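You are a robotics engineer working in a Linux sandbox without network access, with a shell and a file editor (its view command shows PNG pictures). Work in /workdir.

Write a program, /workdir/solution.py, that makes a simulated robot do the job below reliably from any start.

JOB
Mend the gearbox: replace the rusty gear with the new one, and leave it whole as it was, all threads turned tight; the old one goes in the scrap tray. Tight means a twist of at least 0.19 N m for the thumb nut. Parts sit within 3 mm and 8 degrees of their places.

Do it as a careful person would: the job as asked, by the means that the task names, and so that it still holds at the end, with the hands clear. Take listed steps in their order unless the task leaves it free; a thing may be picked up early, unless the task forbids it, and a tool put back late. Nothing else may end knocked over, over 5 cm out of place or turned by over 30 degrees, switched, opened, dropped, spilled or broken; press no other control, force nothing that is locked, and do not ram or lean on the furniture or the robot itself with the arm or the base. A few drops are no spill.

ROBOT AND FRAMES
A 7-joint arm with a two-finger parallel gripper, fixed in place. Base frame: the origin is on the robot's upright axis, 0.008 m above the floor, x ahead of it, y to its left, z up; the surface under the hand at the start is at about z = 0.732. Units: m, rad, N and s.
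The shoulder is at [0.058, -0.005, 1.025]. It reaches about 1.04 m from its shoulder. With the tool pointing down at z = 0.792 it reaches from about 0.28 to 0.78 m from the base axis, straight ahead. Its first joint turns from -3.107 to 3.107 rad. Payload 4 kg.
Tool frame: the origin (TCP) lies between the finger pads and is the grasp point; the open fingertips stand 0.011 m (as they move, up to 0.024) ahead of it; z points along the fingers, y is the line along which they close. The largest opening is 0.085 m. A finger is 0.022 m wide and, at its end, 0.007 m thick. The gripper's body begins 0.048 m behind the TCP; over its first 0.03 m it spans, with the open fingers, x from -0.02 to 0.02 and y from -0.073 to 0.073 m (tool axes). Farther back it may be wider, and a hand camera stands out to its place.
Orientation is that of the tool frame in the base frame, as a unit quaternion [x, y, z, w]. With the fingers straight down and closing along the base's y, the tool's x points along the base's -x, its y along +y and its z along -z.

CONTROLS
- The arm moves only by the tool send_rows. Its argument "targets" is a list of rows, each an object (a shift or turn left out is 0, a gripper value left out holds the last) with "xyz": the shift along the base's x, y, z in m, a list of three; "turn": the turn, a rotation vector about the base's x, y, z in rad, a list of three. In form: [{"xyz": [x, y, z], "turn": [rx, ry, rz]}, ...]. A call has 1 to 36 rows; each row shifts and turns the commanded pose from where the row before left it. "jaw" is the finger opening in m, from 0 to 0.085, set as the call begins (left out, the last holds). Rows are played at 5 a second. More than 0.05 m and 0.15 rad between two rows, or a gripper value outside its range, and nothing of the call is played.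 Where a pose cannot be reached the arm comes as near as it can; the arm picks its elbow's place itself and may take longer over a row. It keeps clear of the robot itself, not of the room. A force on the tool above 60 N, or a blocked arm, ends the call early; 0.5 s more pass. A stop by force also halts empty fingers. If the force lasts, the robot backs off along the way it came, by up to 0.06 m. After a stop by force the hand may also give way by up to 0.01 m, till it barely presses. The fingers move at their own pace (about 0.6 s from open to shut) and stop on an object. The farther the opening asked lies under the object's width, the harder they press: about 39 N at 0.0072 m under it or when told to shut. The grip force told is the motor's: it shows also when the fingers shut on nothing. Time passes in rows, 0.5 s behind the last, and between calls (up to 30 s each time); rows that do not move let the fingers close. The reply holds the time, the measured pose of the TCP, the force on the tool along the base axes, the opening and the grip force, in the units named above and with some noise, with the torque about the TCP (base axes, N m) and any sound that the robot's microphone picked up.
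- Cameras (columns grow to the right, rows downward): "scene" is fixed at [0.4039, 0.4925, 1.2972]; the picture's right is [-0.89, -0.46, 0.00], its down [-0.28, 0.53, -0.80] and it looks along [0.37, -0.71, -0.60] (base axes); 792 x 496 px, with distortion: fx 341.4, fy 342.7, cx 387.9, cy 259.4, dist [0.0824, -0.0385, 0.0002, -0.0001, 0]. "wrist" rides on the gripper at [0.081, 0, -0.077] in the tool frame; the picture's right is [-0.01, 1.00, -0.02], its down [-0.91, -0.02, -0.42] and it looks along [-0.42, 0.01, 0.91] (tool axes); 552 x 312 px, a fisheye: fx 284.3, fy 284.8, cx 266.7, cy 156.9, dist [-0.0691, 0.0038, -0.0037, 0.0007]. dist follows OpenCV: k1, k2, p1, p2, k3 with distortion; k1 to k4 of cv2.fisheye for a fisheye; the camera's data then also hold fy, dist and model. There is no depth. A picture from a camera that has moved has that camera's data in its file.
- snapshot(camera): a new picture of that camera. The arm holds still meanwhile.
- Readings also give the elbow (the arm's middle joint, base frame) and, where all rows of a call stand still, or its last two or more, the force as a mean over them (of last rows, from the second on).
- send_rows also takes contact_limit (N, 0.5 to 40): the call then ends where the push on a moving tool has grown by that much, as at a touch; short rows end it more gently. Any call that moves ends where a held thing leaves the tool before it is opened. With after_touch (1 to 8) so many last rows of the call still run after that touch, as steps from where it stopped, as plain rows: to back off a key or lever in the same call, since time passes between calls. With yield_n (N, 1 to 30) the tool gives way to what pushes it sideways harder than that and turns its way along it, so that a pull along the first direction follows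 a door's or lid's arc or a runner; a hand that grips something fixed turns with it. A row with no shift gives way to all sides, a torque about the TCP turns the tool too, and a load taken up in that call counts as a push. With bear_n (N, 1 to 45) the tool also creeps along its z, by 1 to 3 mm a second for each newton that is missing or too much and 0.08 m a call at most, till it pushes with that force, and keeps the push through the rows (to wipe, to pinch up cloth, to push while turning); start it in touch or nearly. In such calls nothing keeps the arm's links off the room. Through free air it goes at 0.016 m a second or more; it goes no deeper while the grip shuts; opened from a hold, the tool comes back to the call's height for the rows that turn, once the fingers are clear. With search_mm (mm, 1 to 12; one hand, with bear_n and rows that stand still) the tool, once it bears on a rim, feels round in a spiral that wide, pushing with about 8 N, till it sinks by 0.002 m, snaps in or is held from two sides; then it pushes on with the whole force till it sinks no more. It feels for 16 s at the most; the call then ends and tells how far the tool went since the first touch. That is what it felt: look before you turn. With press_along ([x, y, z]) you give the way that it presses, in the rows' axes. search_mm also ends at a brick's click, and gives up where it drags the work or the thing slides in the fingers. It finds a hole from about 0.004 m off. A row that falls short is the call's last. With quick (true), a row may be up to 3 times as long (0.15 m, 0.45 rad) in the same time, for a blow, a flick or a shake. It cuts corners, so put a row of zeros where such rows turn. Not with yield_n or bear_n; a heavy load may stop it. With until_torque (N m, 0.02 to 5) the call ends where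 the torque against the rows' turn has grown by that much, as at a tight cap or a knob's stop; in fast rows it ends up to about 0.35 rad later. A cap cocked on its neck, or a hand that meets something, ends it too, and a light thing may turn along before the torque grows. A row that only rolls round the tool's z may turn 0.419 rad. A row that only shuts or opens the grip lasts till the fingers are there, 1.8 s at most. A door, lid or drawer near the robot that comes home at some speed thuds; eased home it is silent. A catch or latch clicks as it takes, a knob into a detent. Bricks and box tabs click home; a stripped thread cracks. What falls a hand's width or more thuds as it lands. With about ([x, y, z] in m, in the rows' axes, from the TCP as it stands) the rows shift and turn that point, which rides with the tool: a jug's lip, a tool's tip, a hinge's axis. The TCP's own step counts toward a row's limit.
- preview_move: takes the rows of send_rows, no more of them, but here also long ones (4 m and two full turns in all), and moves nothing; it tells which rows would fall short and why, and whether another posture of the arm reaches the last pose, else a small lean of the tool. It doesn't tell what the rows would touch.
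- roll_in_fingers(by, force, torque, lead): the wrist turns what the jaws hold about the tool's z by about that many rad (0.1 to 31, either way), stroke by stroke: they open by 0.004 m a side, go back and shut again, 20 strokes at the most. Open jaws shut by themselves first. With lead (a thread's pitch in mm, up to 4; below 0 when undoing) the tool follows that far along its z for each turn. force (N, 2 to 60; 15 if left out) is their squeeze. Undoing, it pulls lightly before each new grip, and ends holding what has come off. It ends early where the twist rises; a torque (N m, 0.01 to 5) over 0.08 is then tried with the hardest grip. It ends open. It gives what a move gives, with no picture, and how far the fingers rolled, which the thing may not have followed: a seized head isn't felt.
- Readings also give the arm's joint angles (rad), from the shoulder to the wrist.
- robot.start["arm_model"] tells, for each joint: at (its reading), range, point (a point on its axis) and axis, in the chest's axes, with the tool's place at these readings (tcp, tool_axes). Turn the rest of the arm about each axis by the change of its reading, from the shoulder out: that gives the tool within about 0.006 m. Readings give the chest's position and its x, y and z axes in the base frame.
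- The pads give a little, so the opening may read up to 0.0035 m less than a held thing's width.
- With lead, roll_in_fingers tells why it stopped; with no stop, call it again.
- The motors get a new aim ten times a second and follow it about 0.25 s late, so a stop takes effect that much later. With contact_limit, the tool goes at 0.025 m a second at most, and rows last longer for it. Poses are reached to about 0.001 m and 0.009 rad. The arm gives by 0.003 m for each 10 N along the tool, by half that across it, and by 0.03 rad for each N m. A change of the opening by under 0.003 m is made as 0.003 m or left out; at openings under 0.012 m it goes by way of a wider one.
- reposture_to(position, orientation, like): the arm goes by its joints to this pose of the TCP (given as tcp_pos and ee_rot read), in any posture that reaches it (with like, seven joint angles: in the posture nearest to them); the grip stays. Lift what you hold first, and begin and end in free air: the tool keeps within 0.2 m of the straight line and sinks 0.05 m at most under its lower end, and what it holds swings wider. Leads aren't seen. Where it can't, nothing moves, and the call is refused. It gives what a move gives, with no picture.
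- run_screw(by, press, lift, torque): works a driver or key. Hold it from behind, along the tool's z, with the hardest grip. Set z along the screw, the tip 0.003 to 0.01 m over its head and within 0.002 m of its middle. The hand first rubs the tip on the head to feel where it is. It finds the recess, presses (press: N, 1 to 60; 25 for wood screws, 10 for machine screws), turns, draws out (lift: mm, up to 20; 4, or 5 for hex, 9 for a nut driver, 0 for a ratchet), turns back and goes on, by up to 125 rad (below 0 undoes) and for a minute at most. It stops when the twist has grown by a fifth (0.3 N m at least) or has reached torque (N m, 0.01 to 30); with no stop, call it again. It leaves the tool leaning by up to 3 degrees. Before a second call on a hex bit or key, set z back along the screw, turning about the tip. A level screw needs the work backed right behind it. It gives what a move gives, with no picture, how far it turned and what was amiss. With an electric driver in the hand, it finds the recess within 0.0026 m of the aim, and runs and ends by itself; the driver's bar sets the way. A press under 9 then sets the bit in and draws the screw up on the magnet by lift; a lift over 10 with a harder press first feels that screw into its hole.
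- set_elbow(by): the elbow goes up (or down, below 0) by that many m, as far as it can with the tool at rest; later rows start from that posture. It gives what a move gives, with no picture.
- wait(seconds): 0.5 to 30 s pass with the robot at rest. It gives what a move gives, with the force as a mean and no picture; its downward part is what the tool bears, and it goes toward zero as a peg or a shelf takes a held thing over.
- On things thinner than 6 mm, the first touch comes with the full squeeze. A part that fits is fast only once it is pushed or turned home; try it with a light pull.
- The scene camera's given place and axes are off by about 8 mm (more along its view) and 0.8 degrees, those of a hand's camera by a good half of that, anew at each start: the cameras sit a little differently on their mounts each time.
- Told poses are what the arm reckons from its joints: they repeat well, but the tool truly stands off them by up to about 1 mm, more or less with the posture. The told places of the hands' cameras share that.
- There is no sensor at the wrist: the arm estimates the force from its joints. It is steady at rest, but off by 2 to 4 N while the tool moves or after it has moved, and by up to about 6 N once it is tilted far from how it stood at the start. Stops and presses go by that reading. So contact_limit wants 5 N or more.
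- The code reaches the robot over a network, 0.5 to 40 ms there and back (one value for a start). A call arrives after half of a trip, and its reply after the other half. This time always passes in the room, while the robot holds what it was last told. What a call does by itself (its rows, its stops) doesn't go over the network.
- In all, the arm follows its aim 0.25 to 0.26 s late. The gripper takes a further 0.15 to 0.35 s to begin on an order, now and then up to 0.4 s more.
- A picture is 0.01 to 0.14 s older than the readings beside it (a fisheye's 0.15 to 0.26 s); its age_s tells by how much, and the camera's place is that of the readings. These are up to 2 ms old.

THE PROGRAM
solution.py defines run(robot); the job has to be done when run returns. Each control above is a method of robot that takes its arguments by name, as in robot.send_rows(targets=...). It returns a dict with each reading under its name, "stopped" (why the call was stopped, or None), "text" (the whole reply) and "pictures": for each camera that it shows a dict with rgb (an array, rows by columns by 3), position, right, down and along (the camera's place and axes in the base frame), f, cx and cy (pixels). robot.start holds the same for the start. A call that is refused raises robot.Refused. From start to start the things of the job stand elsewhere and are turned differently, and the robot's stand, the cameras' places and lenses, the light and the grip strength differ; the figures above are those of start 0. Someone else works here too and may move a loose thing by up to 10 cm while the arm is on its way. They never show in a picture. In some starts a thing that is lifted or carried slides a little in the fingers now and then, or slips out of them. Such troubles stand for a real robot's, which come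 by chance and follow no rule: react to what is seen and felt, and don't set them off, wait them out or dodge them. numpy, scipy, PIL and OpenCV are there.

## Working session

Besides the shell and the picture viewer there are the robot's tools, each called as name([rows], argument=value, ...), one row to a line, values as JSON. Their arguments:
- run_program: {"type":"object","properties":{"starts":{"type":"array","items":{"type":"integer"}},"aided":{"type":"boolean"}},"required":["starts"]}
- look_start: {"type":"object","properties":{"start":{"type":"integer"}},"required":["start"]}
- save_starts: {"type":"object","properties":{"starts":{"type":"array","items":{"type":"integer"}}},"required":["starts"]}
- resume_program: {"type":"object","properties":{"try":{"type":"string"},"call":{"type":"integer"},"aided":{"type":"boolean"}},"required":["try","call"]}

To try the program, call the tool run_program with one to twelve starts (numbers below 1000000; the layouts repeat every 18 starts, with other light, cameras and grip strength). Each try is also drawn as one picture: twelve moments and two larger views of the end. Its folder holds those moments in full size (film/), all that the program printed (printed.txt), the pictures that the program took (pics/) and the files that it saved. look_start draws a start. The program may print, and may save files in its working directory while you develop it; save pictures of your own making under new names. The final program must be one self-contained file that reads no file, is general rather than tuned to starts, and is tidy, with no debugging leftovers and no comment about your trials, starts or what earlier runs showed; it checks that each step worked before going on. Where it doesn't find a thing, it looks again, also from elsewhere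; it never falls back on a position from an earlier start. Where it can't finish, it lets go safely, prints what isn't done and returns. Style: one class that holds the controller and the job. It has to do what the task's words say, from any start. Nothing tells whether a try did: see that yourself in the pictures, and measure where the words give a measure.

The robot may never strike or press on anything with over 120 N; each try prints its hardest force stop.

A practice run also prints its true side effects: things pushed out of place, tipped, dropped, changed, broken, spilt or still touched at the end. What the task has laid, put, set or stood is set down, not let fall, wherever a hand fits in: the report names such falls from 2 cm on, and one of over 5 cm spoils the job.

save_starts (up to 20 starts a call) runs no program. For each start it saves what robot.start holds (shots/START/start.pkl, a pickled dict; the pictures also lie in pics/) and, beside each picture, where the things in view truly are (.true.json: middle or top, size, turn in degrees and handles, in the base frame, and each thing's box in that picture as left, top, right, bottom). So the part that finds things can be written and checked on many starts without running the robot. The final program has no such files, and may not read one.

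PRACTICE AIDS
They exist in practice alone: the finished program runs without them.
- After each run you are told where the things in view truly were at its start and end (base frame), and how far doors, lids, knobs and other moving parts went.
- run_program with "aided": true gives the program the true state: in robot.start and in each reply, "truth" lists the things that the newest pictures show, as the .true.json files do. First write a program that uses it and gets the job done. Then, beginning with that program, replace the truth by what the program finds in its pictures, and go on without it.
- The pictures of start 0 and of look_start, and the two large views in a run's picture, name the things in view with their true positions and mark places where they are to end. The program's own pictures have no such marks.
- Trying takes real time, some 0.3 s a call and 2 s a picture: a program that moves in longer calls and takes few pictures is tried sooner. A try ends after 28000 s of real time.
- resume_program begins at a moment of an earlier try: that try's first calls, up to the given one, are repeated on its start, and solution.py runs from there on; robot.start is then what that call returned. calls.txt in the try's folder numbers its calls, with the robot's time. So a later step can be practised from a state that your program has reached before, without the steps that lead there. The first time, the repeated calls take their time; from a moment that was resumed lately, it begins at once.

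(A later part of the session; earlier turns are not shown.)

run_program(starts=[29,30,31,32,33,34,35,36,37,38,39,40], aided=true)

```text
start 29: the program ran to its end; ended at 509 s after 174 calls; force stops 0; side effects: none; picture: runs/031_start29/film.png
truly, at the start (base frame, m): gear case middle [0.679, 0.107, 0.769], turned -104.0 degrees; gear middle [0.739, 0.332, 0.757], turned 54.0 degrees; drive pinion middle [0.693, 0.162, 0.778], turned -104.0 degrees; drive slider middle [0.664, 0.044, 0.766], turned -104.0 degrees; gear case cover middle [0.68, 0.112, 0.79], turned -104.0 degrees; thumb nut middle [0.64, 0.158, 0.792], turned -104.0 degrees; thumb nut middle [0.718, 0.056, 0.792], turned -104.0 degrees; scrap tray top [0.68, -0.14, 0.743], turned -86.0 degrees
truly, at the end (base frame, m): gear case middle [0.679, 0.107, 0.769], turned -104.0 degrees; gear middle [0.739, 0.332, 0.757], turned 54.0 degrees; drive pinion middle [0.693, 0.162, 0.778], turned -104.0 degrees; drive slider middle [0.664, 0.044, 0.766], turned -104.0 degrees; slider wiper middle [0.663, 0.042, 0.773], turned -104.0 degrees; gear case cover middle [0.68, 0.112, 0.79], turned -104.0 degrees; thumb nut middle [0.594, 0.099, 0.746], turned 39.0 degrees; thumb nut middle [0.718, 0.056, 0.792], turned -104.0 degrees; scrap tray top [0.68, -0.14, 0.743], turned -86.0 degrees; scrap tray middle [0.68, -0.14, 0.751], turned -86.0 degrees; gearbox leaflet middle [0.932, 0.109, 0.871], turned -97.0 degrees; gear board middle [0.726, 0.426, 0.747], turned -96.0 degrees
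the first nut slipped out of the fingers
stopped: a step failed too often. Not done: take the first nut off; take the second nut off; take the cover off; take the rod off; put the rusty gear in the scrap tray; check the washer and the bush; have the washer on; have the bush on; have the new gear on; have the rod on; have the cover on; have the first nut on; have the second nut on
sim 508.6 real 774 calls 174

start 30: the program ran to its end; ended at 1022 s after 362 calls; force stops 0; side effects: gb gear old was dropped, not set down; picture: runs/031_start30/film.png
truly, at the start (base frame, m): gear case middle [0.669, 0.258, 0.763], turned -144.0 degrees; gear middle [0.703, 0.494, 0.75], turned -126.0 degrees; drive pinion middle [0.715, 0.292, 0.772], turned -144.0 degrees; drive slider middle [0.616, 0.22, 0.759], turned -144.0 degrees; slider wiper middle [0.614, 0.219, 0.766], turned -144.0 degrees; gear case cover middle [0.673, 0.261, 0.784], turned -144.0 degrees; thumb nut middle [0.672, 0.322, 0.786], turned -144.0 degrees; thumb nut middle [0.666, 0.194, 0.786], turned -144.0 degrees; scrap tray top [0.762, -0.015, 0.736], turned -41.0 degrees
truly, at the end (base frame, m): gear case middle [0.669, 0.258, 0.763], turned -144.0 degrees; thrust washer middle [0.685, 0.27, 0.75], turned -145.0 degrees; gear bush middle [0.685, 0.27, 0.761], turned -145.0 degrees; gear middle [0.703, 0.494, 0.75], turned -126.0 degrees; drive pinion middle [0.715, 0.292, 0.772], turned -144.0 degrees; drive slider middle [0.616, 0.22, 0.759], turned -144.0 degrees; connecting rod middle [0.612, 0.053, 0.736], turned -161.0 degrees; slider wiper middle [0.614, 0.219, 0.766], turned -144.0 degrees; gear case cover middle [0.478, 0.182, 0.742], turned -143.0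 degrees; thumb nut middle [0.574, 0.349, 0.74], turned 75.0 degrees; thumb nut middle [0.474, 0.304, 0.74], turned -45.0 degrees; rusty gear middle [0.655, 0.083, 0.741], turned 65.0 degrees; scrap tray top [0.762, -0.015, 0.736], turned -41.0 degrees; scrap tray middle [0.762, -0.015, 0.745], turned -41.0 degrees; gearbox leaflet middle [0.954, 0.29, 0.865], turned -78.0 degrees; green work t-shirt middle [0.892, -0.217, 0.792], its own corners (two of the hem, then the upper outer ends) [[0.916, -0.129, 0.739], [0.903, -0.171, 0.739], [0.839, -0.148, 0.755], [0.855, -0.14, 0.738]], the middle of its top edge [0.886, -0.236, 0.833], 10% lying open
the second nut slipped out of the fingers
the cover slipped out of the fingers
the old gear slipped out of the fingers
stopped: a step failed too often. Not done: put the rusty gear in the scrap tray; check the washer and the bush; have the washer on; have the bush on; have the new gear on; have the rod on; have the cover on; have the first nut on; have the second nut on
sim 1021.6 real 1500 calls 362

start 31: the program ran to its end; ended at 1008 s after 391 calls; force stops 0; side effects: none; picture: runs/031_start31/film.png
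truly, at the start (base frame, m): gear case middle [0.575, 0.135, 0.776], turned -132.0 degrees; gear middle [0.73, 0.437, 0.763], turned 157.0 degrees; drive pinion middle [0.613, 0.177, 0.785], turned -132.0 degrees; drive slider middle [0.532, 0.086, 0.772], turned -132.0 degrees; slider wiper middle [0.531, 0.085, 0.78], turned -132.0 degrees; gear case cover middle [0.579, 0.139, 0.797], turned -132.0 degrees; thumb nut middle [0.565, 0.198, 0.799], turned -132.0 degrees; thumb nut middle [0.586, 0.072, 0.799], turned -132.0 degrees; scrap tray top [0.707, -0.13, 0.749], turned -103.0 degrees; scrap tray middle [0.707, -0.13, 0.758], turned -103.0 degrees
truly, at the end (base frame, m): gear case middle [0.575, 0.135, 0.776], turned -132.0 degrees; drive pinion middle [0.613, 0.178, 0.785], turned -135.0 degrees; drive slider middle [0.532, 0.086, 0.772], turned -131.0 degrees; slider wiper middle [0.531, 0.085, 0.78], turned -131.0 degrees; gear case cover middle [0.58, 0.139, 0.797], turned -132.0 degrees; thumb nut middle [0.565, 0.198, 0.799], turned 67.0 degrees; thumb nut middle [0.586, 0.072, 0.799], turned 57.0 degrees; rusty gear middle [0.708, -0.129, 0.758], turned -158.0 degrees; scrap tray top [0.707, -0.13, 0.749], turned -103.0 degrees; scrap tray middle [0.707, -0.13, 0.758], turned -103.0 degrees; gearbox leaflet middle [0.958, 0.076, 0.878], turned -110.0 degrees; gear board middle [0.726, 0.42, 0.754], turned -103.0 degrees
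the second nut slipped out of the fingers
the cover slipped out of the fingers
The gearbox is mended.
sim 1007.8 real 1781 calls 391

start 32: the program ran to its end; ended at 1556 s after 566 calls; force stops 0; side effects: none; picture: runs/031_start32/film.png
truly, at the start (base frame, m): gear case middle [0.54, 0.076, 0.771], turned -155.0 degrees; gear middle [0.696, 0.326, 0.759], turned 111.0 degrees; drive pinion middle [0.592, 0.1, 0.78], turned -155.0 degrees; drive slider middle [0.481, 0.048, 0.768], turned -155.0 degrees; slider wiper middle [0.479, 0.048, 0.775], turned -155.0 degrees; gear case cover middle [0.545, 0.078, 0.792], turned -155.0 degrees; thumb nut middle [0.556, 0.138, 0.794], turned -155.0 degrees; thumb nut middle [0.525, 0.014, 0.794], turned -155.0 degrees; scrap tray top [0.689, -0.134, 0.745], turned -93.0 degrees; scrap tray middle [0.689, -0.134, 0.753], turned -93.0 degrees; gearbox leaflet middle [0.879, 0.127, 0.874], turned -83.0 degrees
truly, at the end (base frame, m): gear case middle [0.54, 0.076, 0.771], turned -155.0 degrees; drive pinion middle [0.591, 0.1, 0.78], turned -155.0 degrees; drive slider middle [0.482, 0.049, 0.768], turned -155.0 degrees; slider wiper middle [0.48, 0.048, 0.775], turned -155.0 degrees; gear case cover middle [0.545, 0.078, 0.792], turned -155.0 degrees; thumb nut middle [0.555, 0.138, 0.794], turned 36.0 degrees; thumb nut middle [0.525, 0.014, 0.794], turned 59.0 degrees; rusty gear middle [0.69, -0.135, 0.754], turned -174.0 degrees; scrap tray top [0.689, -0.134, 0.745], turned -93.0 degrees; scrap tray middle [0.689, -0.134, 0.753], turned -93.0 degrees; gearbox leaflet middle [0.879, 0.127, 0.874], turned -83.0 degrees; gear board middle [0.618, 0.388, 0.749], turned -91.0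 degrees
the second nut slipped out of the fingers
the rod slipped out of the fingers
the old gear slipped out of the fingers
the new gear slipped out of the fingers
the second nut slipped out of the fingers
The gearbox is mended.
sim 1556.4 real 2295 calls 566

start 33: the program ran to its end; ended at 693 s after 233 calls; force stops 0; side effects: none; picture: runs/031_start33/film.png
truly, at the start (base frame, m): gear case middle [0.626, 0.031, 0.766], turned -107.0 degrees; gear middle [0.812, 0.276, 0.754], turned 117.0 degrees; drive pinion middle [0.643, 0.085, 0.775], turned -107.0 degrees; drive slider middle [0.608, -0.032, 0.763], turned -107.0 degrees; slider wiper middle [0.607, -0.034, 0.77], turned -107.0 degrees; gear case cover middle [0.628, 0.035, 0.787], turned -107.0 degrees; thumb nut middle [0.59, 0.083, 0.789], turned -107.0 degrees; thumb nut middle [0.663, -0.022, 0.789], turned -107.0 degrees; scrap tray top [0.731, -0.246, 0.74], turned -95.0 degrees; scrap tray middle [0.731, -0.246, 0.748], turned -95.0 degrees
truly, at the end (base frame, m): 
the first nut slipped out of the fingers
the second nut slipped out of the fingers
stopped: a step failed too often. Not done: take the second nut off; take the cover off; take the rod off; put the rusty gear in the scrap tray; check the washer and the bush; have the washer on; have the bush on; have the new gear on; have the rod on; have the cover on; have the first nut on; have the second nut on
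sim 692.7 real 1119 calls 233

start 34: the program ran to its end; ended at 933 s after 351 calls; force stops 0; side effects: none; picture: runs/031_start34/film.png
truly, at the start (base frame, m): gear case middle [0.686, 0.184, 0.767], turned -100.0 degrees; gear middle [0.706, 0.469, 0.75], turned -147.0 degrees; drive pinion middle [0.695, 0.24, 0.776], turned -100.0 degrees; drive slider middle [0.674, 0.12, 0.763], turned -100.0 degrees; slider wiper middle [0.674, 0.118, 0.77], turned -100.0 degrees; gear case cover middle [0.686, 0.189, 0.788], turned -100.0 degrees; thumb nut middle [0.643, 0.232, 0.79], turned -100.0 degrees; thumb nut middle [0.728, 0.136, 0.79], turned -100.0 degrees; scrap tray top [0.668, -0.094, 0.74], turned -57.0 degrees; scrap tray middle [0.668, -0.094, 0.749], turned -57.0 degrees
truly, at the end (base frame, m): gear case middle [0.685, 0.185, 0.767], turned -100.0 degrees; drive pinion middle [0.695, 0.24, 0.776], turned -100.0 degrees; drive slider middle [0.674, 0.121, 0.763], turned -100.0 degrees; slider wiper middle [0.674, 0.119, 0.77], turned -100.0 degrees; gear case cover middle [0.686, 0.19, 0.788], turned -100.0 degrees; thumb nut middle [0.643, 0.233, 0.79], turned 83.0 degrees; thumb nut middle [0.728, 0.136, 0.79], turned 93.0 degrees; rusty gear middle [0.668, -0.095, 0.749], turned -125.0 degrees; scrap tray top [0.668, -0.094, 0.74], turned -57.0 degrees; scrap tray middle [0.668, -0.094, 0.749], turned -57.0 degrees; gearbox leaflet middle [0.912, 0.261, 0.869], turned -82.0 degrees; gear board middle [0.594, 0.452, 0.745], turned -68.0 degrees
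the second nut slipped out of the fingers
The gearbox is mended.
sim 932.6 real 1781 calls 351

start 35: the program ran to its end; ended at 1202 s after 457 calls; force stops 0; side effects: none; picture: runs/031_start35/film.png
truly, at the start (base frame, m): gear case middle [0.69, 0.044, 0.779], turned -48.0 degrees; gear middle [0.755, 0.297, 0.766], turned 152.0 degrees; drive pinion middle [0.651, 0.085, 0.788], turned -48.0 degrees; drive slider middle [0.734, -0.004, 0.775], turned -48.0 degrees; gear case cover middle [0.686, 0.047, 0.8], turned -48.0 degrees; thumb nut middle [0.626, 0.039, 0.802], turned -48.0 degrees; thumb nut middle [0.754, 0.048, 0.802], turned -48.0 degrees; scrap tray top [0.741, -0.189, 0.752], turned -115.0 degrees
truly, at the end (base frame, m): gear case middle [0.69, 0.044, 0.779], turned -48.0 degrees; drive pinion middle [0.652, 0.086, 0.788], turned -45.0 degrees; drive slider middle [0.733, -0.004, 0.775], turned -47.0 degrees; slider wiper middle [0.735, -0.006, 0.783], turned -47.0 degrees; gear case cover middle [0.687, 0.048, 0.8], turned -48.0 degrees; thumb nut middle [0.626, 0.039, 0.802], turned -59.0 degrees; thumb nut middle [0.754, 0.048, 0.802], turned 142.0 degrees; rusty gear middle [0.741, -0.189, 0.761], turned -66.0 degrees; scrap tray top [0.741, -0.189, 0.752], turned -115.0 degrees; scrap tray middle [0.741, -0.189, 0.761], turned -115.0 degrees; gearbox leaflet middle [0.996, 0.171, 0.881], turned -94.0 degrees; gear board middle [0.761, 0.379, 0.757], turned -91.0 degrees
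the first nut slipped out of the fingers
the old gear slipped out of the fingers
the new gear slipped out of the fingers
the second nut slipped out of the fingers
the second nut slipped out of the fingers
The gearbox is mended.
sim 1202.1 real 2028 calls 457

start 36: the program ran to its end; ended at 886 s after 317 calls; force stops 0; side effects: none; picture: runs/031_start36/film.png
truly, at the start (base frame, m): gear case middle [0.559, 0.04, 0.763], turned -94.0 degrees; gear middle [0.644, 0.304, 0.75], turned 126.0 degrees; drive pinion middle [0.563, 0.097, 0.772], turned -94.0 degrees; drive slider middle [0.554, -0.025, 0.76], turned -94.0 degrees; slider wiper middle [0.554, -0.027, 0.767], turned -94.0 degrees; gear case cover middle [0.559, 0.045, 0.784], turned -94.0 degrees; thumb nut middle [0.512, 0.084, 0.786], turned -94.0 degrees; thumb nut middle [0.605, -0.003, 0.786], turned -94.0 degrees; scrap tray top [0.555, -0.165, 0.736], turned -88.0 degrees; scrap tray middle [0.555, -0.165, 0.745], turned -88.0 degrees; green work t-shirt middle [0.672, -0.378, 0.792], its own corners (two of the hem, then the upper outer ends) [[0.709, -0.295, 0.739], [0.69, -0.335, 0.739], [0.63, -0.302, 0.755], [0.647, -0.297, 0.739]], the middle of its top edge [0.664, -0.396, 0.834], 10% lying open; small laundry basket middle [0.668, -0.385, 0.777], turned -92.0 degrees
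truly, at the end (base frame, m): gear case middle [0.559, 0.04, 0.763], turned -94.0 degrees; drive pinion middle [0.563, 0.097, 0.772], turned -92.0 degrees; drive slider middle [0.554, -0.024, 0.76], turned -95.0 degrees; slider wiper middle [0.554, -0.026, 0.767], turned -94.0 degrees; gear case cover middle [0.559, 0.045, 0.784], turned -95.0 degrees; thumb nut middle [0.512, 0.084, 0.786], turned 3.0 degrees; thumb nut middle [0.605, -0.004, 0.786], turned 110.0 degrees; rusty gear middle [0.556, -0.165, 0.745], turned -116.0 degrees; scrap tray top [0.555, -0.165, 0.736], turned -88.0 degrees; gearbox leaflet middle [0.817, 0.033, 0.865], turned -101.0 degrees; scrap tray middle [0.555, -0.165, 0.745], turned -88.0 degrees; green work t-shirt middle [0.672, -0.378, 0.792], its own corners (two of the hem, then the upper outer ends) [[0.709, -0.295, 0.739], [0.69, -0.335, 0.739], [0.63, -0.302, 0.755], [0.647, -0.297, 0.739]], the middle of its top edge [0.664, -0.396, 0.834], 10% lying open; small laundry basket middle [0.668, -0.385, 0.777], turned -92.0 degrees; gear board middle [0.559, 0.378, 0.741], turned -88.0 degrees
the rod slipped out of the fingers
The gearbox is mended.
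sim 886.2 real 1708 calls 317

start 37: the program ran to its end; ended at 1048 s after 397 calls; force stops 0; side effects: none; picture: runs/031_start37/film.png
truly, at the start (base frame, m): gear case middle [0.66, 0.058, 0.773], turned -150.0 degrees; gear middle [0.657, 0.329, 0.76], turned -141.0 degrees; drive pinion middle [0.71, 0.086, 0.782], turned -150.0 degrees; drive slider middle [0.604, 0.026, 0.769], turned -150.0 degrees; slider wiper middle [0.602, 0.025, 0.776], turned -150.0 degrees; gear case cover middle [0.664, 0.06, 0.794], turned -150.0 degrees; thumb nut middle [0.67, 0.121, 0.796], turned -150.0 degrees; thumb nut middle [0.65, -0.005, 0.796], turned -150.0 degrees; scrap tray top [0.705, -0.147, 0.746], turned -110.0 degrees; scrap tray middle [0.705, -0.147, 0.755], turned -110.0 degrees
truly, at the end (base frame, m): gear case middle [0.66, 0.058, 0.773], turned -150.0 degrees; drive pinion middle [0.709, 0.086, 0.782], turned -159.0 degrees; drive slider middle [0.603, 0.025, 0.769], turned -150.0 degrees; slider wiper middle [0.602, 0.024, 0.776], turned -150.0 degrees; gear case cover middle [0.665, 0.061, 0.794], turned -150.0 degrees; thumb nut middle [0.67, 0.121, 0.796], turned 91.0 degrees; thumb nut middle [0.65, -0.005, 0.796], turned 55.0 degrees; rusty gear middle [0.705, -0.147, 0.755], turned -173.0 degrees; scrap tray top [0.705, -0.147, 0.746], turned -110.0 degrees; scrap tray middle [0.705, -0.147, 0.755], turned -110.0 degrees; gearbox leaflet middle [0.933, 0.154, 0.875], turned -85.0 degrees; green work t-shirt middle [0.748, -0.38, 0.802], its own corners (two of the hem, then the upper outer ends) [[0.788, -0.298, 0.749], [0.768, -0.337, 0.749], [0.708, -0.302, 0.765], [0.725, -0.297, 0.748]], the middle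 of its top edge [0.739, -0.398, 0.843], 10% lying open; gear board middle [0.667, 0.367, 0.751], turned -90.0 degrees; small laundry basket middle [0.744, -0.386, 0.787], turned -94.0 degrees
the cover slipped out of the fingers
the old gear slipped out of the fingers
the first nut slipped out of the fingers
the second nut slipped out of the fingers
The gearbox is mended.
sim 1047.5 real 1961 calls 397

start 38: the program ran to its end; ended at 1512 s after 555 calls; force stops 0; side effects: none; picture: runs/031_start38/film.png
truly, at the start (base frame, m): gear case middle [0.694, 0.112, 0.762], turned -61.0 degrees; gear middle [0.738, 0.36, 0.75], turned 97.0 degrees; drive pinion middle [0.667, 0.162, 0.771], turned -61.0 degrees; gear case cover middle [0.692, 0.116, 0.783], turned -61.0 degrees; thumb nut middle [0.631, 0.123, 0.785], turned -61.0 degrees; thumb nut middle [0.757, 0.101, 0.785], turned -61.0 degrees; scrap tray top [0.847, -0.072, 0.736], turned -121.0 degrees
truly, at the end (base frame, m): gear case middle [0.694, 0.112, 0.762], turned -61.0 degrees; drive pinion middle [0.667, 0.162, 0.771], turned -61.0 degrees; drive slider middle [0.725, 0.056, 0.759], turned -61.0 degrees; slider wiper middle [0.727, 0.054, 0.766], turned -61.0 degrees; gear case cover middle [0.692, 0.117, 0.783], turned -61.0 degrees; thumb nut middle [0.631, 0.123, 0.785], turned -64.0 degrees; thumb nut middle [0.757, 0.101, 0.785], turned 143.0 degrees; rusty gear middle [0.833, -0.072, 0.745], turned -76.0 degrees; scrap tray top [0.847, -0.072, 0.736], turned -121.0 degrees; scrap tray middle [0.847, -0.072, 0.744], turned -121.0 degrees; gearbox leaflet middle [0.974, 0.269, 0.865], turned -75.0 degrees; gear board middle [0.703, 0.44, 0.74],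 turned -89.0 degrees
truly, parts that move: brown shipping carton back wall turns from 90 (shut) to 0 (open) degrees: 178 at the start, 178 to 178 on the way, 178 at the end; brown shipping carton back top flap turns from 90 (shut) to 0 (open) degrees: 0 at the start, 0 to 0 on the way, 0 at the end; brown shipping carton left wall turns from 90 (shut) to 0 (open) degrees: 2 at the start, 2 to 2 on the way, 2 at the end; brown shipping carton back bottom flap turns from 90 (shut) to 0 (open) degrees: 0 at the start, 0 to 0 on the way, 0 at the end; brown shipping carton right bottom flap turns from 90 (shut) to 0 (open) degrees: -0 at the start, -0 to -0 on the way, -0 at the end; brown shipping carton front bottom flap turns from 90 (shut) to 0 (open) degrees: 0 at the start, 0 to 0 on the way, 0 at the end; brown shipping carton left bottom flap turns from 90 (shut) to 0 (open) degrees: 0 at the start, 0 to 0 on the way, 0 at the end
the first nut slipped out of the fingers
the rod slipped out of the fingers
the second nut slipped out of the fingers
The gearbox is mended.
sim 1512.5 real 2331 calls 555

start 39: the program ran to its end; ended at 585 s after 212 calls; force stops 0; side effects: none; picture: runs/031_start39/film.png
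truly, at the start (base frame, m): gear case middle [0.706, 0.119, 0.768], turned -54.0 degrees; gear middle [0.665, 0.309, 0.756], turned 149.0 degrees; drive pinion middle [0.673, 0.165, 0.777], turned -54.0 degrees; drive slider middle [0.744, 0.066, 0.765], turned -54.0 degrees; slider wiper middle [0.745, 0.065, 0.772], turned -54.0 degrees; gear case cover middle [0.703, 0.123, 0.789], turned -54.0 degrees; thumb nut middle [0.642, 0.123, 0.791], turned -54.0 degrees; thumb nut middle [0.77, 0.116, 0.791], turned -54.0 degrees; scrap tray top [0.757, -0.103, 0.742], turned -71.0 degrees
truly, at the end (base frame, m): gear case middle [0.706, 0.119, 0.768], turned -55.0 degrees; thrust washer middle [0.695, 0.136, 0.755], turned -55.0 degrees; gear bush middle [0.592, 0.241, 0.748], turned -42.0 degrees; gear middle [0.665, 0.309, 0.756], turned 149.0 degrees; drive pinion middle [0.673, 0.165, 0.777], turned -55.0 degrees; drive slider middle [0.744, 0.066, 0.765], turned -54.0 degrees; connecting rod middle [0.562, -0.046, 0.742], turned -69.0 degrees; slider wiper middle [0.745, 0.065, 0.772], turned -54.0 degrees; gear case cover middle [0.497, 0.123, 0.747], turned -49.0 degrees; thumb nut middle [0.601, 0.05, 0.745], turned 56.0 degrees; thumb nut middle [0.646, -0.011, 0.745], turned 149.0 degrees; rusty gear middle [0.592, 0.24, 0.747], turned -42.0 degrees; scrap tray top [0.757, -0.103, 0.742], turned -71.0 degrees; gear board middle [0.655, 0.419, 0.746], turned -80.0 degrees; gearbox leaflet middle [0.93, 0.162, 0.87], turned -88.0 degrees; scrap tray middle [0.757, -0.103, 0.75], turned -71.0 degrees
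stopped: the bush sticks in the rusty gear. Not done: put the rusty gear in the scrap tray; check the washer and the bush; have the washer on; have the bush on; have the new gear on; have the rod on; have the cover on; have the first nut on; have the second nut on
sim 584.5 real 1319 calls 212

start 40: the program did not end by itself; ended at 374 s after 130 calls; force stops 0; side effects: none; picture: runs/031_start40/film.png
truly, at the start (base frame, m): gear case middle [0.471, 0.311, 0.772], turned -70.0 degrees; gear middle [0.52, 0.527, 0.759], turned 170.0 degrees; drive pinion middle [0.452, 0.365, 0.781], turned -70.0 degrees; drive slider middle [0.493, 0.25, 0.768], turned -70.0 degrees; gear case cover middle [0.469, 0.316, 0.793], turned -70.0 degrees; thumb nut middle [0.41, 0.332, 0.795], turned -70.0 degrees; thumb nut middle [0.532, 0.291, 0.795], turned -70.0 degrees; scrap tray top [0.636, 0.024, 0.745], turned -90.0 degrees; gear board middle [0.522, 0.583, 0.75], turned -93.0 degrees
truly, at the end (base frame, m): gear case middle [0.471, 0.311, 0.772], turned -70.0 degrees; gear bush middle [0.464, 0.33, 0.77], turned -70.0 degrees; gear middle [0.52, 0.527, 0.759], turned 170.0 degrees; drive pinion middle [0.452, 0.365, 0.781], turned -70.0 degrees; drive slider middle [0.493, 0.25, 0.768], turned -70.0 degrees; connecting rod middle [0.472, 0.308, 0.772], turned -70.0 degrees; slider wiper middle [0.494, 0.248, 0.776], turned -70.0 degrees; gear case cover middle [0.329, 0.408, 0.757], turned -50.0 degrees; thumb nut middle [0.345, 0.271, 0.749], turned 144.0 degrees; thumb nut middle [0.386, 0.181, 0.749], turned 97.0 degrees; rusty gear middle [0.464, 0.33, 0.769], turned -70.0 degrees; gear board middle [0.522, 0.583, 0.75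], turned -93.0 degrees
the second nut slipped out of the fingers
the cover slipped out of the fingers
```

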